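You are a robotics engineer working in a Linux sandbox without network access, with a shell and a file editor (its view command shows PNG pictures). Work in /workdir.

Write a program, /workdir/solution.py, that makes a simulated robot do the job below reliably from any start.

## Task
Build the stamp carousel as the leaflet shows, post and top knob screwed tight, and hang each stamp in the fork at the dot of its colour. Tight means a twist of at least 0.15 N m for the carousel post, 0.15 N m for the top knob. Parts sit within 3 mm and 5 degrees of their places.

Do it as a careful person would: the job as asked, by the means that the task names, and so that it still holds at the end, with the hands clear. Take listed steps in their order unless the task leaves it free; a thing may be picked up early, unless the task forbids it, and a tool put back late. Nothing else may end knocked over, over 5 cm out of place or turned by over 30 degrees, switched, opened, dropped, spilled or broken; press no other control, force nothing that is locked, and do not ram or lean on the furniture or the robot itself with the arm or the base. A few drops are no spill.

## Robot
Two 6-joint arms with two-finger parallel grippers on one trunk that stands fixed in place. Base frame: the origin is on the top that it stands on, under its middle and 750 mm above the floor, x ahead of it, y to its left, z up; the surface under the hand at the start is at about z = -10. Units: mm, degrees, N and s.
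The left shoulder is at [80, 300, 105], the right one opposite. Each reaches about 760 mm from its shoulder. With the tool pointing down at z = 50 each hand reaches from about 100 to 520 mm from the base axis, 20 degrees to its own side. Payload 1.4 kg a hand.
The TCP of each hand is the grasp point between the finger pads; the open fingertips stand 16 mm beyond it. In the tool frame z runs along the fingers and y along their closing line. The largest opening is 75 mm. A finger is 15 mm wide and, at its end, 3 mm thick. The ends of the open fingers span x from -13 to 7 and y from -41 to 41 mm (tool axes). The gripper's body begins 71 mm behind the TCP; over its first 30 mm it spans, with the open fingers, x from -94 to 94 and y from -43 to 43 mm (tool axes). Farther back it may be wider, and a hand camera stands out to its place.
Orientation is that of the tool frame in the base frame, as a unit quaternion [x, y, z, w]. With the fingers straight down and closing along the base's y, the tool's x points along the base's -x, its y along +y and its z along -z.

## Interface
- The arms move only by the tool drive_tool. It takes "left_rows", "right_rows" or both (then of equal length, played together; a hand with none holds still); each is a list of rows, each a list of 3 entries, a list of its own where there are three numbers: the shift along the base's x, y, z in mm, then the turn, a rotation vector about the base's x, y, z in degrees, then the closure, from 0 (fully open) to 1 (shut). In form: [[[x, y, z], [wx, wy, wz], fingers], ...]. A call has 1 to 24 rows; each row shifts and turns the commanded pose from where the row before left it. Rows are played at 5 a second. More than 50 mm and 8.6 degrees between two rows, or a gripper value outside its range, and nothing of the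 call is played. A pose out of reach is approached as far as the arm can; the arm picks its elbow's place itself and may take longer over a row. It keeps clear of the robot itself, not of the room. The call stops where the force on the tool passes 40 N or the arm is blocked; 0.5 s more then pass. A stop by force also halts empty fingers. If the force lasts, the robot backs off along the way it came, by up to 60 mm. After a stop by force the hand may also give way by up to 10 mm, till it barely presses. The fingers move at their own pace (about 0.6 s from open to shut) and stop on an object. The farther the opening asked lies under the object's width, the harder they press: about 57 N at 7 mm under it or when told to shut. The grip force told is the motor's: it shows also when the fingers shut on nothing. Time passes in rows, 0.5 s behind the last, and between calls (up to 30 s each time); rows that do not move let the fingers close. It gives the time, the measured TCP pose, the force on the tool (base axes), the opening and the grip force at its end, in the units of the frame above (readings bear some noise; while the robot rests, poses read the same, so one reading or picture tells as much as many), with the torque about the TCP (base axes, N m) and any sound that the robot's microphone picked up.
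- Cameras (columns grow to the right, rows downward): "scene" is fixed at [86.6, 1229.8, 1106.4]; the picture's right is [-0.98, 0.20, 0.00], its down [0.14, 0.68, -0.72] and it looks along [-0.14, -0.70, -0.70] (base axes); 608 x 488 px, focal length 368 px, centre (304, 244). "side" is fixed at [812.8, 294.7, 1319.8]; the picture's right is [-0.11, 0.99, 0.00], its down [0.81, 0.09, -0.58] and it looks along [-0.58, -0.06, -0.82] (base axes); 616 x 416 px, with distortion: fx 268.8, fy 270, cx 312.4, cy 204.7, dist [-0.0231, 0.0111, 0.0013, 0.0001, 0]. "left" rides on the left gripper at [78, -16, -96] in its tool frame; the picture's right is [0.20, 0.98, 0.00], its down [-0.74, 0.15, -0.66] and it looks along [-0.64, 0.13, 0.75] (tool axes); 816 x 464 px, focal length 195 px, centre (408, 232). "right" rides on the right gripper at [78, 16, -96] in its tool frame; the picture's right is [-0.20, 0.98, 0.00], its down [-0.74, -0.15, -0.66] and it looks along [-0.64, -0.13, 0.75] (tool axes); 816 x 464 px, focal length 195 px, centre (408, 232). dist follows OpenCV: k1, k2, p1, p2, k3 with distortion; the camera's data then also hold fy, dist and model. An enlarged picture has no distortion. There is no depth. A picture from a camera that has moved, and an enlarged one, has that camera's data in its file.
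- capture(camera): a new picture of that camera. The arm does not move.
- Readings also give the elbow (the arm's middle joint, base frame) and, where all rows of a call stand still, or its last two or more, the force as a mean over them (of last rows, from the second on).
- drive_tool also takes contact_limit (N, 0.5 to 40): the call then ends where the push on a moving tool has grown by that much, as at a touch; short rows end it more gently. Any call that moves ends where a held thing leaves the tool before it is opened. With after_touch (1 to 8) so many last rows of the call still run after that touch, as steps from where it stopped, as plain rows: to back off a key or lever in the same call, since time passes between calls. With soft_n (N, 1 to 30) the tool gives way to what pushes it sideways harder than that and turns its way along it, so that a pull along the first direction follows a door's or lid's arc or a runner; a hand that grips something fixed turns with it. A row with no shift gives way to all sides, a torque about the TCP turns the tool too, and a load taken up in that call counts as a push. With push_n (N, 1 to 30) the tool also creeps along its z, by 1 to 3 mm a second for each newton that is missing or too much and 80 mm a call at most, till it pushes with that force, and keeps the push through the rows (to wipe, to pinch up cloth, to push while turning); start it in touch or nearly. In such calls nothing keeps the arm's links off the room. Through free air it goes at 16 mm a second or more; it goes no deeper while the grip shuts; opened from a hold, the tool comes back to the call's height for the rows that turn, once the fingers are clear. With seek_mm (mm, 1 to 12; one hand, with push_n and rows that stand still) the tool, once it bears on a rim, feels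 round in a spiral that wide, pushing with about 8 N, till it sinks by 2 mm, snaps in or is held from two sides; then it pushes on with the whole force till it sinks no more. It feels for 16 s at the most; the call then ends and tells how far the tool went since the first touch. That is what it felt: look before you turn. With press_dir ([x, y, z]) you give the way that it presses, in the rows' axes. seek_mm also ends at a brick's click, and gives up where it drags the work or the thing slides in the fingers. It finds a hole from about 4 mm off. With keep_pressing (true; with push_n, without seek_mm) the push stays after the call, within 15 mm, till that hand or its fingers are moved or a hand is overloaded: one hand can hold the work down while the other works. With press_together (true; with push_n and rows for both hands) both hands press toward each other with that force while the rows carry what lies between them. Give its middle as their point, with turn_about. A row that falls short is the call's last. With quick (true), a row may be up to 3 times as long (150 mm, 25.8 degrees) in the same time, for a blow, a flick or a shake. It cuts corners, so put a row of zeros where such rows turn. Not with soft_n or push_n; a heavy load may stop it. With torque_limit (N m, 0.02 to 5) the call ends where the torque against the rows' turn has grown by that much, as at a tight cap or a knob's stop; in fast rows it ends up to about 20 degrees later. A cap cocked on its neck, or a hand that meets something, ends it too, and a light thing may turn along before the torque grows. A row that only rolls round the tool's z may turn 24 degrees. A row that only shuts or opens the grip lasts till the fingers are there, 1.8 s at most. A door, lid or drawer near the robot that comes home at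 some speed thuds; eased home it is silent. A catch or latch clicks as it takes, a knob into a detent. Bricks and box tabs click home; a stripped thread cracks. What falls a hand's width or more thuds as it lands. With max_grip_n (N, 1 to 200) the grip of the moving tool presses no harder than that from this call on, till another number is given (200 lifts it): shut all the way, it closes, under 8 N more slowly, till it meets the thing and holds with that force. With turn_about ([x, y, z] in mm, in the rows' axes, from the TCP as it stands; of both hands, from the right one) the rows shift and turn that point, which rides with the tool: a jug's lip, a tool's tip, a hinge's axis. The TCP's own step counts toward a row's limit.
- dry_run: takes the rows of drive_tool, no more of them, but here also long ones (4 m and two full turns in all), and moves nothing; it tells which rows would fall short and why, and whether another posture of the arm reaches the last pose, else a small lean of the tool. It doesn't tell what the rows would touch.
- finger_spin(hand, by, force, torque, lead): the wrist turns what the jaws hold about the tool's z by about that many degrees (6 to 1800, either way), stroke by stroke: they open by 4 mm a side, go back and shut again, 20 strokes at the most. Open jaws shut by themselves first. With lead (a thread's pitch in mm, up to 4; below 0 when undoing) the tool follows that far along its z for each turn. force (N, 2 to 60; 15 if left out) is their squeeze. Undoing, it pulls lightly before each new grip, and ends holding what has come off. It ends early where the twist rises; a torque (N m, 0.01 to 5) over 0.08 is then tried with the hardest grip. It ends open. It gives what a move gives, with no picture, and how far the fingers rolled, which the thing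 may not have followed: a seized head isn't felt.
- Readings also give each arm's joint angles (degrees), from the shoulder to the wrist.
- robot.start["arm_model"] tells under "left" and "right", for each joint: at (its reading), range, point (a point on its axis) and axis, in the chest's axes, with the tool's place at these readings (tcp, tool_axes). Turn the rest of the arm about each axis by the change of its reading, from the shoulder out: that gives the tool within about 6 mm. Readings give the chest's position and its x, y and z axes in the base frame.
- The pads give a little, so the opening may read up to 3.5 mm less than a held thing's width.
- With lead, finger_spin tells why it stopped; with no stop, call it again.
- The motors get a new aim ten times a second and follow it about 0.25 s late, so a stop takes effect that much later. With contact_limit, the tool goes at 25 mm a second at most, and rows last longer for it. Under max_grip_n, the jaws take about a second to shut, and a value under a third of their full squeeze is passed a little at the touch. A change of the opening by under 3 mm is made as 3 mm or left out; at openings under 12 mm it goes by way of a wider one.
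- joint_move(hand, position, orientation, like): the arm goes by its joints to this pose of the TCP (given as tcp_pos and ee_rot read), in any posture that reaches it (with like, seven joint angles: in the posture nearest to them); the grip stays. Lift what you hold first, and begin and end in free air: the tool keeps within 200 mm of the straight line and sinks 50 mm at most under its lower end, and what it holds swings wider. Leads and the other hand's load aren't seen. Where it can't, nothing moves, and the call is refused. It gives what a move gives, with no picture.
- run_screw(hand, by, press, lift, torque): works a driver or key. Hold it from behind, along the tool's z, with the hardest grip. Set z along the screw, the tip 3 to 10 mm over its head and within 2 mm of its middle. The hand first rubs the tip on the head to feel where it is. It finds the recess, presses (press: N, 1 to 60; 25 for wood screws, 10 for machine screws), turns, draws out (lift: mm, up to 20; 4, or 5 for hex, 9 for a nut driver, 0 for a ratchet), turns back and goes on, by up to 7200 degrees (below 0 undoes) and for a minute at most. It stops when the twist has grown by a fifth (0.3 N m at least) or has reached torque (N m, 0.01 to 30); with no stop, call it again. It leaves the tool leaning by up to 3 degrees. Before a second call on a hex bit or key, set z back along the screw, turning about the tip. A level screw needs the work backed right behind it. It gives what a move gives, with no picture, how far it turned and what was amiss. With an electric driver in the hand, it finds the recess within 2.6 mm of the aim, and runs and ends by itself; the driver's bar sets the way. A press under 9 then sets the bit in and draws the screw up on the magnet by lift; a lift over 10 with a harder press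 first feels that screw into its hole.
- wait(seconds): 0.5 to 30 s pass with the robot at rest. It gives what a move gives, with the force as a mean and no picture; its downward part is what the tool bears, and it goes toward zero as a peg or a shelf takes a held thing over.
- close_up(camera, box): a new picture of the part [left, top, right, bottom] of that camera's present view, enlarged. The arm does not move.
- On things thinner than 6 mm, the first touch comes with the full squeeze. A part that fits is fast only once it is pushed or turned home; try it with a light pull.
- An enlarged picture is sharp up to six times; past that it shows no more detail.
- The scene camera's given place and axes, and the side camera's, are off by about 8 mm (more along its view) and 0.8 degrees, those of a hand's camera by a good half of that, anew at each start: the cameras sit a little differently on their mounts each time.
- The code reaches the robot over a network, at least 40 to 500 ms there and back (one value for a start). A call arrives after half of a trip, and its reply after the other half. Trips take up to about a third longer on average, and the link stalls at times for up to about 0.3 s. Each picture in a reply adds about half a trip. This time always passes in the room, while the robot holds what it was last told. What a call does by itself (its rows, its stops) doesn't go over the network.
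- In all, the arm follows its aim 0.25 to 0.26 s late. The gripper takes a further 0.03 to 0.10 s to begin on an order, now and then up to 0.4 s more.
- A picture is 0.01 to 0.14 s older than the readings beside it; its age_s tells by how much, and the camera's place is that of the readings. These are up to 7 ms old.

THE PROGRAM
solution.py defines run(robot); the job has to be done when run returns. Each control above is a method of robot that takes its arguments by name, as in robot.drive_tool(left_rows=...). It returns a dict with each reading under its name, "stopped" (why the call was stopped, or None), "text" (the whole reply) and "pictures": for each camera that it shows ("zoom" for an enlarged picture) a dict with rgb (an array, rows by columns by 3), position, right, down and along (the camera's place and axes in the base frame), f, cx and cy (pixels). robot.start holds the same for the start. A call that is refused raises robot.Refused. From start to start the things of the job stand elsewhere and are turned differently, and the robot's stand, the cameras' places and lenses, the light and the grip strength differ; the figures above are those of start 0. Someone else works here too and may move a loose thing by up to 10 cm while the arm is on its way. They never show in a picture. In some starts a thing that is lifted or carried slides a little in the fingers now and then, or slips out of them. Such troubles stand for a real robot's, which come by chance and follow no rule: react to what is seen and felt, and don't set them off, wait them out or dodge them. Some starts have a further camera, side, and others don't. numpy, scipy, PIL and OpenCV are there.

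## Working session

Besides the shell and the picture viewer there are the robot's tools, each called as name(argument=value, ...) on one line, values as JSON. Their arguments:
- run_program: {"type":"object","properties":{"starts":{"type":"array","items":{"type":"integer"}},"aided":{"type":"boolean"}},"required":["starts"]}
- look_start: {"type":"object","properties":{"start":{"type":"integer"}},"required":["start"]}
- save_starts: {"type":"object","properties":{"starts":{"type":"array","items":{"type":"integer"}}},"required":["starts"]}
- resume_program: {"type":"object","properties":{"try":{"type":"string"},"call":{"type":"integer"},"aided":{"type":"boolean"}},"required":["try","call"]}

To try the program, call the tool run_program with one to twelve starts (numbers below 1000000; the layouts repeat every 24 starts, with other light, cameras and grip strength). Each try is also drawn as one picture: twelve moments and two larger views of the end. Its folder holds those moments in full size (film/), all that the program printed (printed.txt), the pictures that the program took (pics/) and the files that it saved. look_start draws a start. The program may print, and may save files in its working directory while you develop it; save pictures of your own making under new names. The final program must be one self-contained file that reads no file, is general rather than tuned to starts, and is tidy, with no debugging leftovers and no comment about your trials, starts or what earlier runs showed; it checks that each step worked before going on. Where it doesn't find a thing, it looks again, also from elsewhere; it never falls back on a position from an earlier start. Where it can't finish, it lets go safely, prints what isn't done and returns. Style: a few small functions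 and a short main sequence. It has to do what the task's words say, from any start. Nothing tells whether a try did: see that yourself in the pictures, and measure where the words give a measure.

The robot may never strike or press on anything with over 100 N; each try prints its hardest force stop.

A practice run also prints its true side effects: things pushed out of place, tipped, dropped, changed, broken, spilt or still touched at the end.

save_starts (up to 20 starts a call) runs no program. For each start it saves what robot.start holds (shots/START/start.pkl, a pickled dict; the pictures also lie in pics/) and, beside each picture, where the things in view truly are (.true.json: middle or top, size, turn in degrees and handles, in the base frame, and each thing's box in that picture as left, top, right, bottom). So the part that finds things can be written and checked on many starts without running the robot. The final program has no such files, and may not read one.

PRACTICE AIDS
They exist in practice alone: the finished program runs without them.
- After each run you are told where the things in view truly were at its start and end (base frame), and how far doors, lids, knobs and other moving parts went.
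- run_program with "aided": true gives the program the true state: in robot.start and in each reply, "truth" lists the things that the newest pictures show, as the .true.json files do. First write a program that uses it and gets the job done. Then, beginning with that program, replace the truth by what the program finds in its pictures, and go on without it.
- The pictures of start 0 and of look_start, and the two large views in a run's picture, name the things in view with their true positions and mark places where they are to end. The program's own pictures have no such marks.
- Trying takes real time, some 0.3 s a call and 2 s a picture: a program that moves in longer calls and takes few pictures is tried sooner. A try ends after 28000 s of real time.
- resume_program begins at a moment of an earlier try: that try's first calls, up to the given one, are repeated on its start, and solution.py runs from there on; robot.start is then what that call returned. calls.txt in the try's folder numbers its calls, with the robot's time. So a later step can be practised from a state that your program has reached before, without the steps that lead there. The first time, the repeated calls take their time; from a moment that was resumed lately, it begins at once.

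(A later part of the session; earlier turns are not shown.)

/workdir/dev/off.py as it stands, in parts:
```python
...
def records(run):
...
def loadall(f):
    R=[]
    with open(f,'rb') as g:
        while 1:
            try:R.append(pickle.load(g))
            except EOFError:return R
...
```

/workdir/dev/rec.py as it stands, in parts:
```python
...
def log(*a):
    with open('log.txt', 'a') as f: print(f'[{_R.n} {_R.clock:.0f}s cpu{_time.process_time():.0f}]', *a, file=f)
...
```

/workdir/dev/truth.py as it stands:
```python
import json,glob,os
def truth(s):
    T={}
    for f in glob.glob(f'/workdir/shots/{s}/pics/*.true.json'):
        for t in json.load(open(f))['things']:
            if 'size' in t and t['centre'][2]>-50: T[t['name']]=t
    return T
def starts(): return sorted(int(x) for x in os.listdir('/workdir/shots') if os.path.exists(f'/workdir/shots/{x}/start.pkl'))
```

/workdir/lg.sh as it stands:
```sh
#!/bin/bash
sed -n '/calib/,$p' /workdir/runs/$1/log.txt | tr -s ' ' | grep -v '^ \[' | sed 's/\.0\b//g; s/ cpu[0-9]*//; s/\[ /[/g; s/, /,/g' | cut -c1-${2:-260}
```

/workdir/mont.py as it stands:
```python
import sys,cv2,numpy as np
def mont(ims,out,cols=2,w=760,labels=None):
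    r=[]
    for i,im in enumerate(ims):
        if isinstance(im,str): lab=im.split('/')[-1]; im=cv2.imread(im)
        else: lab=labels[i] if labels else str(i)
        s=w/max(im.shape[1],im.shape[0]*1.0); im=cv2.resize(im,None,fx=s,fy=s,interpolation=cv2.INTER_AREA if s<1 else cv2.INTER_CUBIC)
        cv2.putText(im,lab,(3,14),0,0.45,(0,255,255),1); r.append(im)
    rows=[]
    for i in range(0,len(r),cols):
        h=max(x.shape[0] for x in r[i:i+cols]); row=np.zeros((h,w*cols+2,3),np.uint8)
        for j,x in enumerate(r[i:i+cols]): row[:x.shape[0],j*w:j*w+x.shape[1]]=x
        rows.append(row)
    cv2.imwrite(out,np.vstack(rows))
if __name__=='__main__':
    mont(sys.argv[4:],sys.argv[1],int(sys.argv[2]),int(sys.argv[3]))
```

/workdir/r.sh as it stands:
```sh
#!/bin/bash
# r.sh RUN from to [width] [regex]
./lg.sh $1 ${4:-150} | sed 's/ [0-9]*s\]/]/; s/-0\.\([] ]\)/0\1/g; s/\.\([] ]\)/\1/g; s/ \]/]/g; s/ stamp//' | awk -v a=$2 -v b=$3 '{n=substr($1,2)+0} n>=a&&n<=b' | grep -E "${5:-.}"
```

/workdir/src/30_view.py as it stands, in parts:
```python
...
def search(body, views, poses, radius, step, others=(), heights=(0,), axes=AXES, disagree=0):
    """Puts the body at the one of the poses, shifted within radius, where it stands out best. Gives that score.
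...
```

View /tmp/m.png

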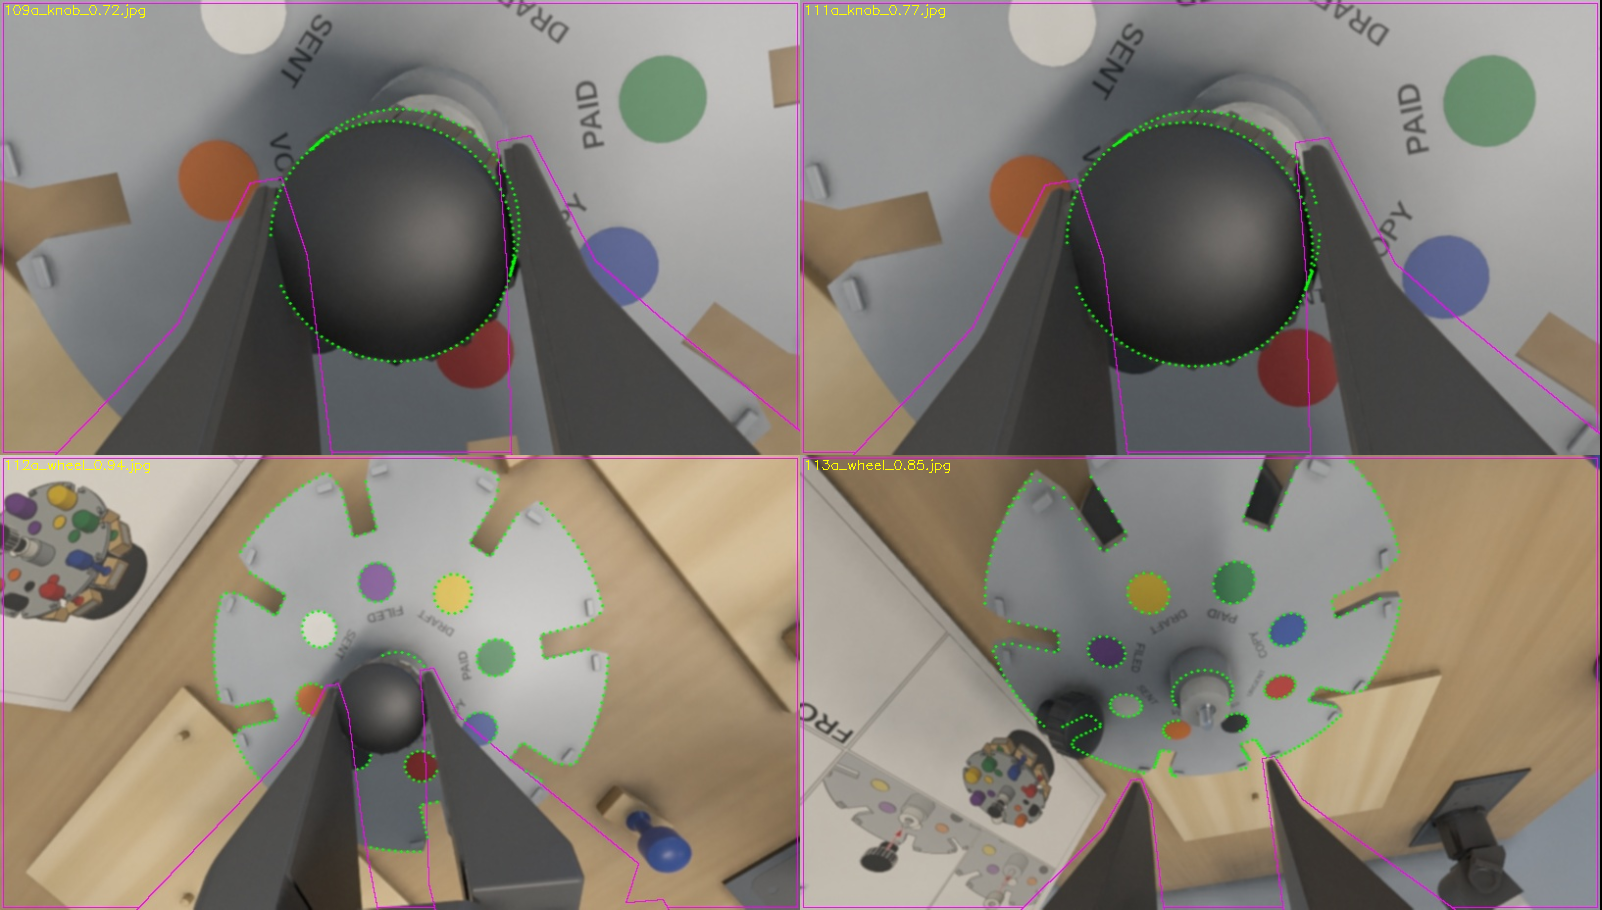

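```bash
cd /workdir && ./r.sh 028_start20 420 440 260; ./r.sh 028_start2 270 400 150 | grep -v -E "tried|examine"
```

```text
[428] TEXT drive_tool left hand out of reach,approached as far as the arm can: row 1 (row 1: the arm can't take that pose from this posture; short by 0 mm and 4 degrees)
[428] TROUBLE out of reach ['build','attempt','install','screw','release','grip','drive']
[428] BEGIN recover knob
[431] TROUBLE out of reach ['attempt','recover','free_hand','line','through','follow','aims']
[437] #99 refit_stack wheel 0.91 at [297.3 175.7 80.3] lean 0.3 moved [-2.5 -1 1.3 0 0.3 3.6] err [-2 -1 2] y-1 t0
[439] #100 refit_stack wheel 0.94 at [298.4 176.8 80.6] lean 0.2 moved [1.2 1.1 0.3 0 0 0.1] err [-1 0 2] y-0 t0
[440] #101 check_seat knob 0.38 at [299.2 176.5 109.4] lean 0.3 moved [0.7 -0.3 -0.2 0.1 0.3 0] err [-1 0 1] y0 t0
[440] seat knob True True score 1.07
[440] DONE recover knob:[304,178,116] y-174 t0
[440] BEGIN install knob
[440] grasp screw left 0 75 cost -11
[271] rock settle [410.1 -118.9 152.3] [-0.2 0.4 -1.6 -0.1 0.2 0] [4 2 2] 21.5
[272] #83 refit_stack foot 0.79 at [415 -116.5 1.6] lean 0.3 moved [0 0.8 0.8 -0.3 0.6 0] err [-2 0 1] y-0 t0
[273] #84 measure_load collar 0.87 at [413.6 -117 134.4] lean 0.3 moved [0.4 -0.8 -0.2 0 0 0.1] err [-3 1 3] y-0 t0
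[275] rock settle [411 -118.7 143.3] [-0.9 -0.9 0.6 0 0 0] [-3 -2 -3] 21.5
[276] #85 refit_stack foot 0.81 at [415.1 -116.4 1.4] lean 0.4 moved [0.2 0.1 -0.1 -0.1 0 0] err [-1 1 1] y-0 t0
[277] rock lower [411.4 -118.6 134.8] [-0.6 -0.8 -1.5 -0.2 0.2 0] [2 0 0] 21.5
[278] rock lower [411.7 -118 125.9] [-0.3 -0.2 -1.9 -0.4 0.5 -0.1] [2 1 0] 21.5
[279] rock lower [412.1 -118.6 118.1] [0.2 -0.9 -0.8 -0.1 0.4 0] [2 1 0] 21.5
[280] rock lower [411.8 -118.3 111.1] [-0.2 -0.5 0 -0.1 0.1 0.1] [0 0 -1] 21.5
[281] rock lower [411.4 -118.3 103.3] [-0.6 -0.5 -0.8 -0.1 0.2 0.1] [0 0 -2] 21.5
[282] rock lower [412.2 -118.1 96.4] [0.2 -0.3 0.1 -0.1 0.1 0.1] [-1 0 -1] 21.5
[283] rock lower [411.3 -118.3 90.5] [-0.7 -0.5 1.1 0 -0.1 0.1] [-1 -1 -1] 21.5
[284] rock lower [412.4 -118.1 88.8] [0.4 -0.3 5.4 0.2 -0.5 -0.1] [0 0 1] 21.5
[287] #86 refit_stack foot 0.73 at [415.8 -116.9 2.6] lean 0.6 moved [0.6 -0.5 1.2 -0.1 0.3 0] err [-1 0 3] y-0 t0
[288] #87 check_seat collar 0.81 at [416 -116.5 71.1] lean 0.5 moved [-0.3 -0.2 0.4 0.1 -0.1 15] err [-1 0 3] y-0 t0
[288] seat collar True True score 0.95
[288] DONE install collar:[408,-111,66] y54 t0
[288] BEGIN install wheel
[288] grasp fetch right 32 225 cost 18
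[290] #88 refit wheel 0.86 at [381.6 166.1 10.2] lean 0.5 moved [0.1 -1.6 2.2 -0.2 -0.4 0] err [0 2 2] y-1 t0
[290] #89 refit wheel 0.86 at [381.6 166.1 10.2] lean 0.5 moved [0 0 0 -0.2 -0.4 0] err [0 2 2] y-1 t0
[292] rock settle [367.8 150.3 60.1] [0.9 0.1 0.8 0.1 -0.2 -0.1] [3 5 2] 43.5
[294] rock settle [378.2 162.5 36.1] [0.5 0.5 2.3 0 -0.1 0.1] [-2 -4 -1] 43.5
[295] rock settle [377 161 32.6] [-0.7 -1 -1.2 0 0.1 -0.1] [1 1 0] 43.5
[298] #90 measure_load wheel 0.83 at [381.9 163.6 40.2] lean 0.4 moved [-0.1 -0.1 1 0.1 0 0.1] err [1 1 5] y-1 t0
[300] #91 measure_load wheel 0.85 at [416.9 -116.6 141.7] lean 0.7 moved [0 -0.1 -4.5 0.1 -0.1 -0.1] err [-3 1 3] y-0 t0
[301] rock settle [410.9 -118.4 162.7] [-0.3 0.4 -1.3 -0.1 -0.1 0] [-1 -2 -3] 27.4
[302] #92 measure_load wheel 0.84 at [416.4 -115.4 136.7] lean 0.6 moved [0.4 -0.6 0.1 0 0 0] err [-3 2 3] y-0 t1
[304] rock settle [411.4 -118.7 150.5] [0.2 0.2 -1.4 -0.1 0.3 0] [2 1 -3] 27.4
[305] rock lower [410.4 -119.4 143.3] [-0.4 -0.1 -0.2 -0.1 0.3 0.1] [1 1 -1] 27.4
[306] rock lower [410.4 -118.5 137.8] [-0.5 0.7 1.5 -0.1 -0.2 0.2] [-1 0 -2] 27.4
[307] rock lower [410.7 -119.2 137.6] [-0.1 0.1 6.8 0.7 -0.4 0.3] [0 1 0] 27.4
[308] rock lower [410.5 -120.1 141] [0.2 0.3 1.4 0 -0.2 0.2] [1 0 -2] 27.4
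[309] rock lower [410.7 -120.1 137.2] [0.5 0.3 5.6 0.4 -0.6 -0.2] [-1 1 -1] 27.4
[310] rock lower [410.3 -118.5 140.4] [0.1 -0.4 1.3 0 -0.1 0.1] [0 0 -2] 27.4
[311] rock lower [410.7 -118.9 137.1] [0.4 -0.8 5.9 0.3 -0.8 -0.1] [-1 0 0] 27.4
[312] rock lower [411 -119.3 139.7] [-1.2 0 0.6 -0.1 0.1 0.2] [1 1 0] 27.4
[313] rock lower [410.8 -119.6 137.1] [-1.4 -0.3 6 0.6 -0.3 0.4] [-1 0 0] 27.4
[314] #93 measure_load wheel 0.85 at [416.1 -116.4 111.5] lean 0.7 moved [-0.5 0.5 0.2 -0.3 0.6 0] err [-2 1 3] y-1 t1
[316] rock settle [411.4 -119.1 153] [0.3 -0.2 1.5 0 -0.2 0] [1 0 -1] 27.4
[317] rock lower [409.9 -119.5 146] [-0.9 -0.2 0 -0.1 0.2 0.1] [2 1 -2] 27.4
[318] rock lower [410.3 -119.5 138.5] [-0.5 -0.2 -0.5 -0.1 0.3 0] [3 1 -1] 27.4
[319] rock lower [410.1 -119.1 136.8] [-0.7 0.2 5.3 0.1 -0.5 0.1] [-1 0 -1] 27.4
[320] rock lower [409.9 -120.8 138.8] [-0.2 -0.4 0 0 0.2 0.3] [1 1 -1] 27.4
[321] rock lower [410.2 -119.8 137] [0.1 0.6 6.2 0.4 -0.7 0.2] [1 1 1] 27.4
[322] rock lower [409.7 -118.3 139] [-0.4 -0.1 0 0 0.1 0] [-2 -1 -4] 27.4
[323] rock lower [410.3 -118.3 136.8] [0.1 -0.2 5.8 0.2 -0.5 0.2] [1 0 0] 27.4
[324] rock lower [410.8 -120 139.1] [-1.3 -0.7 0.3 -0.1 0.2 0] [0 0 -1] 27.4
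[325] rock lower [410.6 -119.4 136.6] [-1.6 -0.1 5.8 0.3 -0.5 -0.1] [-1 -1 -1] 27.4
[326] #94 measure_load wheel 0.84 at [416.2 -116.3 111.4] lean 0.5 moved [0.1 -0.4 0.1 -0.2 0.4 0] err [-2 2 3] y-0 t1
[328] rock settle [410.5 -118.8 151.1] [-0.6 0.1 -0.1 -0.1 0.1 0] [-1 -1 -3] 27.4
[329] rock lower [410 -120.2 144.5] [-0.8 -0.8 0.5 0.1 0.1 0] [-2 -1 -4] 27.4
[330] rock lower [410.8 -119.8 138.2] [0.1 -0.5 0.6 -0.1 0.1 0.1] [2 2 -1] 27.4
[331] rock lower [410.4 -119.5 136.9] [-0.3 -0.2 5.7 0.4 -0.3 -0.1] [0 0 -1] 27.4
[332] rock lower [410.3 -120.4 139.4] [0.2 0.1 0.6 0.1 0 0] [1 0 -2] 27.4
[333] rock lower [410.3 -120.1 136.7] [0.2 0.3 5.9 0.4 -0.5 0.1] [0 0 -1] 27.4
[334] rock lower [410.1 -118.9 139.5] [0 -0.7 0.8 0 0.1 -0.1] [-2 -1 -3] 27.4
[335] rock lower [410.3 -118.7 136.3] [0.2 -0.5 5.6 0.2 -0.7 0] [0 0 0] 27.4
[336] rock lower [410.5 -119.5 137] [-1.6 -0.2 -1.3 0 0.1 0.4] [1 0 -3] 27.4
[337] rock lower [410.8 -120.1 136.3] [-1.3 -0.8 6 0.1 -0.3 0] [-2 -1 -1] 27.4
[337] TROUBLE the wheel does not go down ['run','run','build','attempt','install','stack_on']
[337] BEGIN recover wheel
[344] #95 measure_load wheel 0.87 at [212.3 -68.5 29.7] lean 0.2 moved [0 -0.1 0.3 -0.5 0.1 0] err [-1 3 1] y-1 t0
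[346] rock settle [207.7 -78.1 31.8] [-0.5 -1.7 -0.1 -0.3 0 -0.2] [-1 -1 -2] 27.4
[347] rock lower [210.2 -75.2 25.5] [2 1.2 0.7 0.5 -0.4 -0.1] [-2 0 -2] 27.4
[348] rock lower [211.8 -69.5 24.9] [3.6 6.9 6.5 1.7 -0.9 0.2] [2 0 0] 27.4
[351] #96 refit wheel 0.90 at [214.4 -63.6 0.9] lean 0.4 moved [4.4 6.4 0.9 -0.2 -0.3 -0.3] err [0 3 0] y-0 t0
[351] #97 refit wheel 0.90 at [214.4 -63.6 0.9] lean 0.4 moved [0 0 0 -0.2 -0.3 0] err [0 3 0] y-0 t0
[355] #98 refit wheel 0.96 at [212.4 -65.8 0.1] lean 0.4 moved [2 1.8 -3.9 -0.3 -0.3 2.3] err [-2 1 0] y0 t0
[355] #99 refit wheel 0.95 at [212.4 -65.8 0.1] lean 0.4 moved [0 0 0 -0.3 -0.3 0] err [-2 1 -1] y0 t0
[359] #100 refit_stack foot 0.75 at [415.4 -116.8 1.6] lean 0.5 moved [-2.4 0.1 1.6 -0.4 0.4 0] err [-1 0 2] y-0 t0
[361] #101 refit_stack foot 0.73 at [415.4 -116.8 0.5] lean 0.4 moved [0 0 -1.1 -0.1 -0.4 0] err [-1 0 0] y-0 t0
[361] DONE recover wheel:[206,-60,2] y-61 t0
[361] BEGIN install wheel
[361] grasp fetch right 16 150 cost 18
[363] #102 refit wheel 0.94 at [214.3 -63 1.1] lean 0.6 moved [1.9 2.8 1 0.4 -0.3 0] err [0 3 1] y0 t0
[363] #103 refit wheel 0.94 at [214.3 -62.9 1.1] lean 0.5 moved [0 0 0 0.1 -0.5 0] err [0 3 1] y0 t0
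[364] rock settle [202.1 -64.7 51.8] [-1.1 -1.8 -0.5 -0.2 0.1 0.1] [0 0 -2] 43.3
[366] rock settle [211.5 -63 24.5] [0.2 0 -0.5 -0.1 0.1 0.1] [1 2 -1] 43.3
[369] #104 measure_load wheel 0.89 at [215.5 -63.8 28.9] lean 0.6 moved [1.2 -0.1 0 0.1 -0.1 -0.3] err [1 3 1] y-0 t0
[371] #105 measure_load wheel 0.88 at [415.1 -115.5 137.6] lean 0.7 moved [0 0 0 0 0.1 0] err [-2 0 3] y0 t1
[372] rock settle [411.5 -114.6 159.1] [-0.2 0 -0.2 0 0.1 0] [-2 -1 -4] 26.4
[373] #106 measure_load wheel 0.88 at [415.1 -115.8 135.6] lean 0.4 moved [0.2 -0.3 0.1 0 0 -0.1] err [-3 0 3] y-0 t1
[375] rock settle [411.6 -114.6 146.8] [-0.1 0.1 -0.5 0 0 0] [0 -1 -3] 26.4
[376] rock lower [411.5 -114.5 139.7] [-0.3 0.5 -0.1 0 0 0] [0 0 -4] 26.4
[377] rock lower [411.8 -115.8 133.4] [0 -0.7 0.7 0 0.2 0.1] [5 2 1] 26.4
[378] rock lower [410.9 -115 126.5] [-0.8 0 0.1 0 -0.2 0] [-1 0 -2] 26.4
[379] rock lower [410.9 -115.1 119] [-0.9 0 -0.5 0 0 -0.1] [-1 -2 -4] 26.4
[380] rock lower [410.9 -115.8 112.7] [-0.8 -0.8 0.7 -0.1 -0.1 0] [-2 -1 -3] 26.4
[381] rock lower [411.3 -115.5 107.5] [-0.4 -0.4 1.8 0.1 -0.2 -0.1] [1 1 -2] 26.4
[382] rock lower [412 -115.3 105.8] [0.3 -0.2 5.3 0.2 -0.4 0.1] [0 0 0] 26.4
[383] rock lower [411 -115.8 107.3] [-0.1 0.4 -0.5 0.1 0 0.3] [0 1 -2] 26.4
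[384] rock lower [411.6 -116.2 105.6] [0.5 0 5.9 0.4 -0.7 0] [0 0 1] 26.2
[387] #107 refit_stack wheel 0.89 at [415 -116.9 83] lean 0.5 moved [-0.4 -0.7 3.5 0.4 -0.4 -1] err [-2 1 3] y-0 t0
[387] DONE install wheel:[408,-112,81] y-76 t0
[387] BEGIN install spacer
[387] grasp set_aside left -12 315 cost 36
[390] #108 refit spacer 0.86 at [83.9 153.3 1.2] lean 0.1 moved [-0.1 -0.8 -1.6 0.3 0.1 0] err [-1 5 1] y0 t0
[390] #109 refit spacer 0.86 at [83.9 153.3 1.1] lean 0 moved [0 0 -0.1 0 0 0] err [-1 5 1] y0 t0
[391] rock settle [89.6 148.5 43.3] [0.6 0.4 0 0 0 0] [-1 1 1] 38
[393] rock settle [84.8 152 19.3] [-0.6 0.2 0.3 0 -0.1 0] [0 0 0] 38
[396] #110 measure_load spacer 0.82 at [83.6 153.6 29.1] lean 0.1 moved [0.6 -0.7 -0.2 -0.2 0 -0.2] err [-1 4 1] y0 t0
[398] #111 measure_load spacer 0.82 at [329.9 50.7 33.8] lean 0.2 moved [0 0 0 0.1 0 -0.1] err [-1 4 1] y0 t1
[400] rock settle [329.3 49.8 31.6] [-0.3 0.4 -1.8 0.1 0.1 0.1] [1 0 -1] 20.7
```

```bash
cd /workdir/dev && python3 - <<'E'
from off import *
run='028_start20'
D={d['n']:d for d in loadall(f'/workdir/runs/{run}/drives.pkl')}
for n,name,kw,r in records(run):
    if 420<=n<=431: print(n,name,r.get('left_joint angles'),D[n]['a'].round(1) if n in D else '',D[n]['m'].round(1) if n in D else '',r.get('left_wrist_torque'))
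    if n==428: print(r['text'],kw)
print([(j['range']) for j in records(run)[0][3]['arm_model']['left']['joints']])
E
cd ..; grep -h "out of reach" runs/02[2-8]_*/log.txt | cut -c1-250 | head -20
```

```text
420 drive_tool [36.1, -1.5, 0.0, 105.0, 75.6, 89.9, -91.7]   [-0.03, -0.05, 0.17]
421 drive_tool [36.2, -1.5, 0.0, 105.0, 75.7, 89.9, -92.3] [-36.5  -2.4  15.9  75.4  -0.6  93.8] [-36.1  -1.5  15.   75.7  -0.2  92.3] [0.0, -0.06, 0.17]
422 drive_tool [36.2, -1.5, 0.0, 105.0, 75.7, 89.9, -92.4] [-36.5  -2.4  15.9  75.4  -0.6  93.8] [-36.1  -1.6  15.1  75.7  -0.2  92.4] [-0.03, -0.04, 0.16]
423 drive_tool [36.0, -1.9, 0.0, 105.4, 76.1, 90.2, -95.8] [-36.   -3.   16.6  76.7   1.1  97.9] [-36.   -1.8  15.3  76.1   0.2  95.8] [-0.21, -0.05, 0.33]
424 drive_tool [36.0, -2.6, 0.0, 106.1, 75.9, 90.3, -99.7] [-36.   -3.7  17.2  75.7   0.9 102. ] [-36.   -2.6  16.1  75.9   0.3  99.7] [-0.03, 0.16, 0.33]
425 drive_tool [35.6, -3.3, 0.0, 106.8, 76.0, 90.3, -103.9] [-35.2  -4.3  17.8  76.7   0.5 106.2] [-35.5  -3.2  16.7  76.1   0.3 104. ] [0.08, 0.03, 0.35]
426 drive_tool [35.5, -4.0, 0.0, 107.5, 75.9, 90.4, -108.0] [-35.2  -4.9  18.4  76.4   0.8 110.4] [-35.4  -4.   17.5  75.8   0.4 108. ] [0.12, 0.21, 0.35]
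427 drive_tool [35.2, -4.4, 0.0, 107.9, 76.2, 90.2, -110.6] [-34.7  -5.5  19.   76.9   0.3 114.7] [-35.1  -4.4  17.8  76.2   0.1 110.7] [-0.02, -0.2, 0.58]
428 drive_tool [35.2, -4.4, 0.0, 107.8, 76.0, 90.2, -110.5]   [-0.04, 0.0, 0.02]
clock: 1302.8
left_tcp_pos: [304.5, 178.7, 129.6]
left_ee_rot: [0.955, 0.296, 0.004, 0.003]
left_wrist_force: [0.0, -1.8, -0.1]
left_mean force: [0.09, -0.44, 0.12]
left_wrist_torque: [-0.04, 0.0, 0.02]
left_finger_gap: 42.7
left_finger_force: 0.1
left_joint angles: [35.2, -4.4, 0.0, 107.8, 76.0, 90.2, -110.5]
left_elbow: [60.0, 299.8, 368.1]
left hand out of reach, approached as far as the arm can: row 1 (row 1: the arm can't take that pose from this posture; short by 0.0 mm and 4.0 degrees)
right_tcp_pos: [303.6, -242.1, 180.9]
right_ee_rot: [-0.006, 0.967, 0.066, 0.245]
right_wrist_force: [-0.3, 0.5, -0.2]
right_mean force: [0.21, 0.15, -0.16]
right_wrist_torque: [0.06, 0.01, 0.0]
right_finger_gap: 74.9
right_finger_force: 0.0
right_joint angles: [9.8, -21.0, 0.0, 111.1, 60.6, 87.3, 9.8]
right_elbow: [-14.0, -313.0, 351.1]
left joints allow a turn about the tool's z of: [0.0, -240.0]
chest position: [0.0, -0.2, 105.0]
chest axes: [[1.0, 0.0, 0.0], [0.0, 1.0, 0.0], [0.0, 0.0, 1.0]] {'left_rows': [[[-0.0, 0.0, 0.0], [0.0, 0.0, 0.0], 0.435921568627451], [[-0.0, 0.0, 0.0], [0.0, 0.0, 0.0], 0.435921568627451], [[-0.0, 0.0, 0.0], [0.0, 0.0, 0.0], 0.435921568627451]], 'max_grip_n': 200}
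429 wait [35.2, -4.4, 0.0, 107.8, 76.0, 90.2, -110.5]   [0.04, -0.01, 0.03]
430 joint_move [35.3, -4.4, 0.0, 107.8, 76.0, 90.2, -110.4]   [-0.03, 0.01, 0.03]
431 drive_tool [35.1, -4.0, 0.0, 99.3, 84.0, 90.1, -110.5] [-35.   -3.1   7.9  84.9   0.1 110.6] [-35.1  -4.    9.3  84.    0.2 110.5] [-0.03, -0.09, 0.01]
[379 1112s cpu15] TEXT drive_tool left hand out of reach, approached as far as the arm can: row 1 (row 1: the arm would meet the robot's body; short by 3.0 mm and 3.0 degrees)
[379 1112s cpu15] TROUBLE out of reach ['run', 'hang', 'clear_round', 'set_aside', 'put_down', 'hover', 'settle', '_rock', 'rock', '_drive', 'drive']
[627 1860s cpu151] TEXT drive_tool left hand out of reach, approached as far as the arm can: row 3 (row 3: the arm would meet the robot's body; short by 8.0 mm and 1.0 degrees)
[627 1860s cpu151] TROUBLE out of reach ['pick', 'clasp', 'reach_for', 'line', 'through', 'follow', 'drive']
[792 2340s cpu129] TROUBLE out of reach ['leave_load', 'put_down', 'release', 'line', 'through', 'follow', 'aims']
[792 2340s cpu129] TROUBLE out of reach ['attempt', 'recover', 'free_hand', 'line', 'through', 'follow', 'aims']
[598 1590s cpu84] TEXT drive_tool left hand out of reach, approached as far as the arm can: row 3 (row 3: the arm would meet the robot's body; short by 7.0 mm and 0.0 degrees)
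[598 1590s cpu84] TROUBLE out of reach ['pick', 'clasp', 'reach_for', 'line', 'through', 'follow', 'drive']
[12 20s cpu1] TEXT drive_tool right hand out of reach, approached as far as the arm can: row 1 (row 1: the arm would meet the other arm; short by 5.0 mm and 1.0 degrees) | the right forearm leant on something, up to 4 N
[12 20s cpu1] TROUBLE out of reach ['run', 'main', 'go', 'follow', 'drive']
    raise Trouble(reply["stopped"] or "out of reach")
<run_path>.Trouble: out of reach
[428 1303s cpu96] TEXT drive_tool left hand out of reach, approached as far as the arm can: row 1 (row 1: the arm can't take that pose from this posture; short by 0.0 mm and 4.0 degrees)
[428 1303s cpu96] TROUBLE out of reach ['build', 'attempt', 'install', 'screw', 'release', 'grip', 'drive']
[431 1307s cpu97] TROUBLE out of reach ['attempt', 'recover', 'free_hand', 'line', 'through', 'follow', 'aims']Traceback (most recent call last):
  File "<stdin>", line 7, in <module>
KeyError: 'joints'
```

```bash
cd /workdir/dev && python3 - <<'E'
from off import *
import re
print(records('028_start20')[0][3]['arm_model']['left'])
for d in sorted(glob.glob('/workdir/runs/02[58]_*')):
    run=os.path.basename(d);R=records(run)
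    for h in('left','right'):
        L=[(r[h+'_joint angles'][6],*eval(m.group(1))) for n,name,kw,r in R if (m:=re.search(h+r" joints allow a turn about the tool's z of: (\[.*\])",r['text']))]
        cal=[l for l in open(d+'/log.txt') if 'calib '+h in l]
        if cal:
            A=np.array([r[h+'_joint angles'] for n,name,kw,r in R if h+'_joint angles' in r])
            L=np.array(L);print(run,h,eval(cal[0].split(h)[1])[0],len(L),(np.percentile(L[:,0]-L[:,1],[0,50]),np.percentile(L[:,0]-L[:,2],[50,100])) if len(L) else '',A[:,6].min(),A[:,6].max())
E
```

```text
{'at': [0.59, 25.37, 0.0, 73.84, 81.37, 89.18, 1.09], 'range': [[-148.0, 173.0], [-88.0, 118.0], [0.0, 0.0], [2.0, 175.0], [-88.0, 88.0], [2.0, 178.0], [-118.0, 118.0]], 'point': [[60.0, 300.0, -40.9], [80.0, 299.8, 0.0], [80.0, 299.8, 0.0], [193.1, 298.6, 238.6], [444.5, 296.0, 258.6], [483.3, 295.6, 184.2], [443.4, 295.6, 149.3]], 'axis': [[0.0, 0.0, -1.0], [0.0103, 0.9999, 0.0], [0.0, 0.0, 0.0], [0.0103, 0.9999, 0.0], [0.0103, 0.9999, 0.0], [0.9999, -0.0103, -0.0101], [0.0102, 0.0142, 0.9998]], 'slides': [False, False, False, False, False, False, False], 'tcp': [398.1, 293.3, 18.8], 'tool_axes': [[-0.9999, -0.0088, 0.0104], [-0.0089, 0.9999, -0.0141], [-0.0102, -0.0142, -0.9998]]}
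025_start0 left [0.01, 0.62, -0.31, 2.59, -1.35, 1.31] 825 (array([-162.4, -120.6]), array([121. , 160.2])) -113.6 111.5
025_start12 left [0.01, 0.84, -0.97, -0.24, -0.18, -0.21] 478 (array([-155.6 , -120.45]), array([118.9, 144.4])) -106.6 111.1
025_start13 left [0.01, 0.9, -0.47, 0.56, 0.16, -2.7] 588 (array([-142.3, -118.6]), array([120.8, 134.8])) -105.8 111.9
025_start19 left [0.01, 0.23, -0.39, 1.71, 1.5, 1.2] 141 (array([-150. , -123.2]), array([116.8, 148.6])) -106.4 111.5
025_start19 right [0.74, 0.8, -0.44, -0.07, -0.22, 1.73] 389 (array([-308.3, -123. ]), array([118.3, 352.2])) -88.3 112.2
025_start3 left [-0.0, 0.15, -0.62, -5.08, -1.83, 2.65] 332 (array([-142.5, -118.6]), array([121.1, 132.8])) -107.2 112.9
025_start5 left [0.01, 0.17, -0.54, -0.08, 0.38, -0.91] 22 (array([-139.4, -120.7]), array([123.65, 142.1 ])) -107.9 110.4
025_start5 right [-0.9, 1.16, -0.52, 1.53, 3.4, -0.38] 500 (array([-338.8, -116.9]), array([130.4, 350.8])) -98.8 110.8
025_start6 left [0.02, 0.18, -0.52, 0.09, -0.34, 1.07] 310 (array([-152.6, -120.5]), array([119.3, 154.6])) -111.2 112.4
025_start6 right [-0.26, 0.36, -0.18, 2.18, 0.79, 2.34] 389 (array([-326.6, -120.6]), array([119.2, 363.1])) -96.6 113.1
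025_start8 left [0.02, 0.36, -0.22, 0.98, 0.6, 0.29] 501 (array([-150.3, -125. ]), array([119.8, 152. ])) -107.2 111.1
028_start0 left [0.01, 0.96, -0.33, 2.5, -1.42, 1.61] 322 (array([-144.7 , -124.35]), array([121.2, 155. ])) -113.7 111.0
028_start1 left [0.0, 0.18, -0.23, -0.99, 1.18, 0.66] 33 (array([-143.4, -124.3]), array([120.7, 148.1])) -92.0 112.2
028_start1 right [0.33, 0.34, -0.56, -0.6, 0.92, -1.58] 237 (array([-332.9, -122.3]), array([112.6, 362.1])) -102.9 112.1
028_start11 left [0.01, 0.76, -0.87, -1.0, 0.75, 4.52] 233 (array([-153.9, -121.8]), array([118.2, 146.4])) -102.4 114.0
028_start2 left [0.0, 0.73, -0.63, -1.23, -0.87, -1.04] 43 (array([-153.7, -120.5]), array([123.6, 149.3])) -86.5 110.0
028_start2 right [0.3, 0.7, -0.36, 1.3, -1.4, -0.08] 404 (array([-304.7, -121.5]), array([118.6, 351.3])) -85.3 111.3
028_start20 left [0.0, 0.34, -0.23, 0.63, -0.84, 1.06] 363 (array([-148.5, -120.4]), array([122.9, 145.4])) -113.9 111.6
028_start3 left [0.0, 0.39, -0.25, -5.84, -1.84, 2.37] 238 (array([-143. , -119.7]), array([120.1, 141.1])) -99.5 112.9
028_start6 left [0.02, 0.18, -0.5, 0.05, -0.38, 1.03] 112 (array([-144.9 , -120.85]), array([119.6, 144.6])) -95.5 112.7
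028_start6 right [-0.17, -0.09, 0.01, 2.16, 0.67, 2.49] 159 (array([-309.4, -132.3]), array([117.3, 348.5])) -98.8 108.5
028_start9 left [0.02, 0.95, -1.05, -0.28, -0.25, 0.54] 346 (array([-148.2, -119.7]), array([118.3, 150.4])) -94.2 111.7
```

```bash
cd /workdir/dev && python3 - <<'E'
from off import *
A=[];B=[]
for d in sorted(glob.glob('/workdir/runs/02[3458]_*')):
    for x in loadall(d+'/drives.pkl'):
        (A if x['by'][-1]=='grip' else B).append(np.r_[x['a'],x['m'],x['m0']])
A=np.array(A);B=np.array(B)
for X in(A,B):
    print(len(X),X[:,:6].min(0),X[:,:6].max(0),X[:,6:12].min(0),X[:,6:12].max(0))
print(A[np.argsort(-abs(A[:,5]))[:8]][:,[5,11,17]].T);print(B[np.argsort(-abs(B[:,5]))[:12]][:,[5,11]].T)
d=abs(A[:,5]-A[:,17]);print(A[np.argsort(-d)[:8]][:,[5,11,17]].T)
E
```

```text
Traceback (most recent call last):
  File "<stdin>", line 4, in <module>
  File "/workdir/dev/off.py", line 64, in loadall
    with open(f,'rb') as g:
         ~~~~^^^^^^^^
FileNotFoundError: [Errno 2] No such file or directory: '/workdir/runs/023_start8/drives.pkl'
```

```bash
cd /workdir/dev && python3 - <<'E'
from off import *
A=[];B=[]
for d in sorted(glob.glob('/workdir/runs/02[3458]_*/drives.pkl')):
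    for x in loadall(d):
        (A if x['by'][-1]=='grip' else B).append(np.r_[x['a'],x['m'],x['m0']])
A=np.array(A);B=np.array(B)
for X in(A,B):
    print(len(X),X[:,:6].min(0),X[:,:6].max(0),X[:,6:12].min(0),X[:,6:12].max(0))
print(A[np.argsort(-abs(A[:,5]))[:8]][:,[5,11,17]].T);print(B[np.argsort(-abs(B[:,5]))[:12]][:,[5,11]].T)
d=abs(A[:,5]-A[:,17]);print(A[np.argsort(-d)[:8]][:,[5,11,17]].T)
E
```

```text
1132 [-127.3   -50.85  -51.15  -12.62  -54.62 -110.49] [ 87.04  60.56  73.9   80.84  57.35 114.8 ] [-127.12  -51.06  -50.86  -12.05  -54.65 -110.3 ] [ 87.    60.01  74.17  80.85  57.3  113.91]
5952 [-134.42  -65.82  -57.07  -12.62  -57.14 -114.94] [131.    61.78  73.9   87.8   61.29 114.8 ] [-133.66  -65.57  -56.37  -11.76  -55.93 -114.14] [130.15  60.51  74.09  87.04  58.36 113.93]
[[114.8  114.8  114.8  114.8  114.8  114.8  114.8  114.8 ]
 [113.77 113.42 113.51 113.86 113.46 113.91 112.46 112.16]
 [113.77 113.46 113.67 113.86 113.6  113.87 112.52 112.24]]
[[-114.94  114.8   114.8   114.8   114.8   114.8   114.8   114.8   114.8   114.8   114.8   114.67]
 [-114.14  113.77  113.46  113.67  113.86  113.6   113.87  112.52  112.47  112.24  112.61  113.67]]
[[ 91.97  68.38  54.97  64.14 108.36  64.37  65.5   99.61]
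 [ 90.99  67.63  51.6   63.48 105.37  63.78  64.82  98.98]
 [ 87.85  65.    51.73  61.23 105.52  61.63  62.78  96.92]]
```

```bash
cd /workdir && cat ed.py dev/surv.py; grep -l revive dev/*.py; ls runs | tail -40 | tr '\n' ' '; head -5 runs/028_start6/calls.txt; cat dev/sim.py
```

```text
def sub(p,*pairs):
    p='/workdir/'+p;s=open(p).read()
    for a,b in zip(pairs[::2],pairs[1::2]):
        assert s.count(a)==1,(p,a,s.count(a));s=s.replace(a,b)
    open(p,'w').write(s)
def redef(p,name,new):
    """replace a top-level def/class"""
    import re
    p='/workdir/'+p;s=open(p).read();m=re.search(r'^(def|class) '+name+r'\b.*?(?=^\S|\Z)',s,re.S|re.M);assert m,name
    open(p,'w').write(s[:m.start()]+(new.strip('\n')+'\n\n\n' if new.strip() else '')+s[m.end():])
def method(p,name,new,nth=0):
    """replace a method"""
    import re
    p='/workdir/'+p;s=open(p).read();m=list(re.finditer(r'^    def '+name+r'\b.*?\n(?=\n    \S|\n\n|\n*\Z)',s,re.S|re.M))[nth]
    open(p,'w').write(s[:m.start()]+(new.strip('\n')+'\n'+s[m.end():] if new.strip() else s[m.end()+1:]))
@harness
def run(robot):
    cell = Cell(robot); survey(cell); search_desk(cell); _state(cell, ('end',))
    print('missing', [n for n, p in cell.parts.items() if p.T is None])
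dev/aid.py
dev/j4.py
dev/k11.py
dev/k13.py
dev/k6.py
dev/k7.py
dev/off.py
020_start13 020_start18 020_start19 020_start2 020_start21 020_start22 020_start3 021_start16 021_start5 021_start8 022_start16 022_start5 022_start8 023_start8 024_start0 024_start12 024_start13 024_start19 024_start2 024_start20 024_start3 024_start6 025_start0 025_start12 025_start13 025_start19 025_start3 025_start5 025_start6 025_start8 026_start23 027_start0 028_start0 028_start1 028_start11 028_start2 028_start20 028_start3 028_start6 028_start9 1 1.2 s wait
2 2.1 s joint_move
3 4.5 s drive_tool
4 4.8 s capture
5 5.1 s close_up
"""planner-only simulation on true layouts"""
from off import *
import off,traceback
from truth import truth,starts
NAMES={'foot':'carousel foot','post':'carousel post','collar':'brass collar','wheel':'stamp wheel','spacer':'nylon spacer','knob':'top knob'}
class Rob: pass
def drive(s,aims,pace=1.,rest=4,**o):
    s.motors=s.aim=np.array(aims[-1]);s.gap=s.opening if s.opening else getattr(s,'w',0);s.gn=o.get('max_grip_n',getattr(s,'gn',200));s.twist=.1 if s.gn<100 else .5
    if s.load:s.load.T=s.tool@s.load.in_hand
Arm.drive=drive;Arm.lead=lambda s,q,sense:0*q+1e-6*sense
Arm.settle=lambda s,g,t=0:s.follow(s.solve(g)[None])
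for f in('refit','refit_stack','measure_load','check_seat'):setattr(off,f,lambda *a,**k:1)
off.lower=lambda arm,T:arm.follow(arm.solve(T@inv(arm.load.in_hand))[None]) or True
out=[];_r=off.reach_for;_s=off.set_aside;_t=off.travel
def rf(cell,arm,part,hold):
    arm.w=part.width;r=_r(cell,arm,part,hold);out.append(f"{arm.name[0].upper()}{180-np.degrees(np.arctan2(-hold[2,0],hold[2,2]))%360:.0f}");return r
off.reach_for=rf
def sa(cell,part,*a):out.append('('+part.name[:3]);_s(cell,part,*a);out.append(')')
off.set_aside=sa
_d=off.drag_out
def dg(cell,part):
    T=part.T;out.append('DRAG');W=[];ch=off.cheapest
    def spy(*a):r=ch(*a);W.append(r[0]);return r
    off.cheapest=spy
    for a in cell.arms:a.w=30
    try:_d(cell,part)
    finally:part.T=T;off.cheapest=ch
    if not W or abs(part.lost_at-W[-1][-1,:3,3]).max()>1:return
    d=W[-1][-1,:3,3]-W[-1][0,:3,3];part.T=pose(d*(1,1,0))@T;out.append(str(d[:2].round().astype(int)));raise Dragged
class Dragged(Exception):pass
off.drag_out=dg
def do(cell,p):
    for _ in range(4):
        try:return install(cell,p)
        except Dragged:pass
    raise Trouble('drags')
def make(s):
    T=truth(s);rob=Rob();rob.start=pickle.load(open(f'/workdir/shots/{s}/start.pkl','rb'));cell=Cell(rob);rng=np.random.default_rng(s)
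    z0=T['carousel foot']['foot_top_z'][0]
    for n,p in cell.parts.items():
        t=T.get(NAMES.get(n)) or next((t for m,t in T.items() if m.endswith('stamp') and n.endswith('stamp') and m.split()[0]==n.split()[0]),None)
        if not t:continue
        if s%24==11 and n=='post':rng=np.random.default_rng(59);rng.choice([-1,1])
        ax=(EY if t['tilt']>90 and 'stamp' in n else EX)*rng.choice([-1,1])
        p.T=turned(EZ,t['yaw']-90*(n=='wheel'),np.array(t['centre'])-z0*EZ)@turned(ax,t['tilt'])@pose(-p.height/2*EZ)
    K=cell.parts['wheel'].T@turned(EZ,90);K[2,3]=8;y=bearing(K[:3,0]);y=min((-90,-139,180,-180),key=lambda a:abs(a-y))
    cell.boards=[Board(230,270,K@pose((18.5,-26,0))),Board(150,250,K@pose((473.5,-38,0)))]
    D=turned(EZ,y,apply(K,(268,-40,-8)));cell.desk=Board(1200,800,D);cell.walls=[Box((0,-2000,0),(500,2000,2000),D@turned(EZ,a)@pose(d*EX)) for a,d in((90,400),(180,600))]
    L=T.get('carousel leaflet');cell.fixtures.append(Leaflet((turned(EZ,L['yaw'],(*L['centre'][:2],0))@pose(-96.5*EY) if L else D@pose((0,190,0)))@turned(EX,63.3)))
    cell.parts['foot'].mounted=True
    for a in cell.arms:
        a.calibration[3,2]=-z0
        if a.name=='left' or cell.parts['foot'].T[1,3]<60:a.ready=True;a.berth=PARKED;a.motors=PARKED.copy()
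    return cell
if __name__=='__main__':
  for s in [int(x) for x in sys.argv[1:]] or starts():
    cell=make(s);out.clear();t0=time.time()
    for n in [*SEATS,*(c+' stamp' for c in HANGING_ORDER)]:
        p=cell.parts[n];out.append(' '+n[:3]+':')
        if p.T is None:continue
        try:do(cell,p)
        except Trouble as e:
            out.append(f'!!{e} {[x.name for x in traceback.extract_tb(e.__traceback__)][2:]}')
            if n in SEATS:break
            for a in cell.arms:a.load=None;a.motors=a.berth.copy()
            p.T=None
    print(s,''.join(out),f'{time.time()-t0:.0f}s',flush=True)
```

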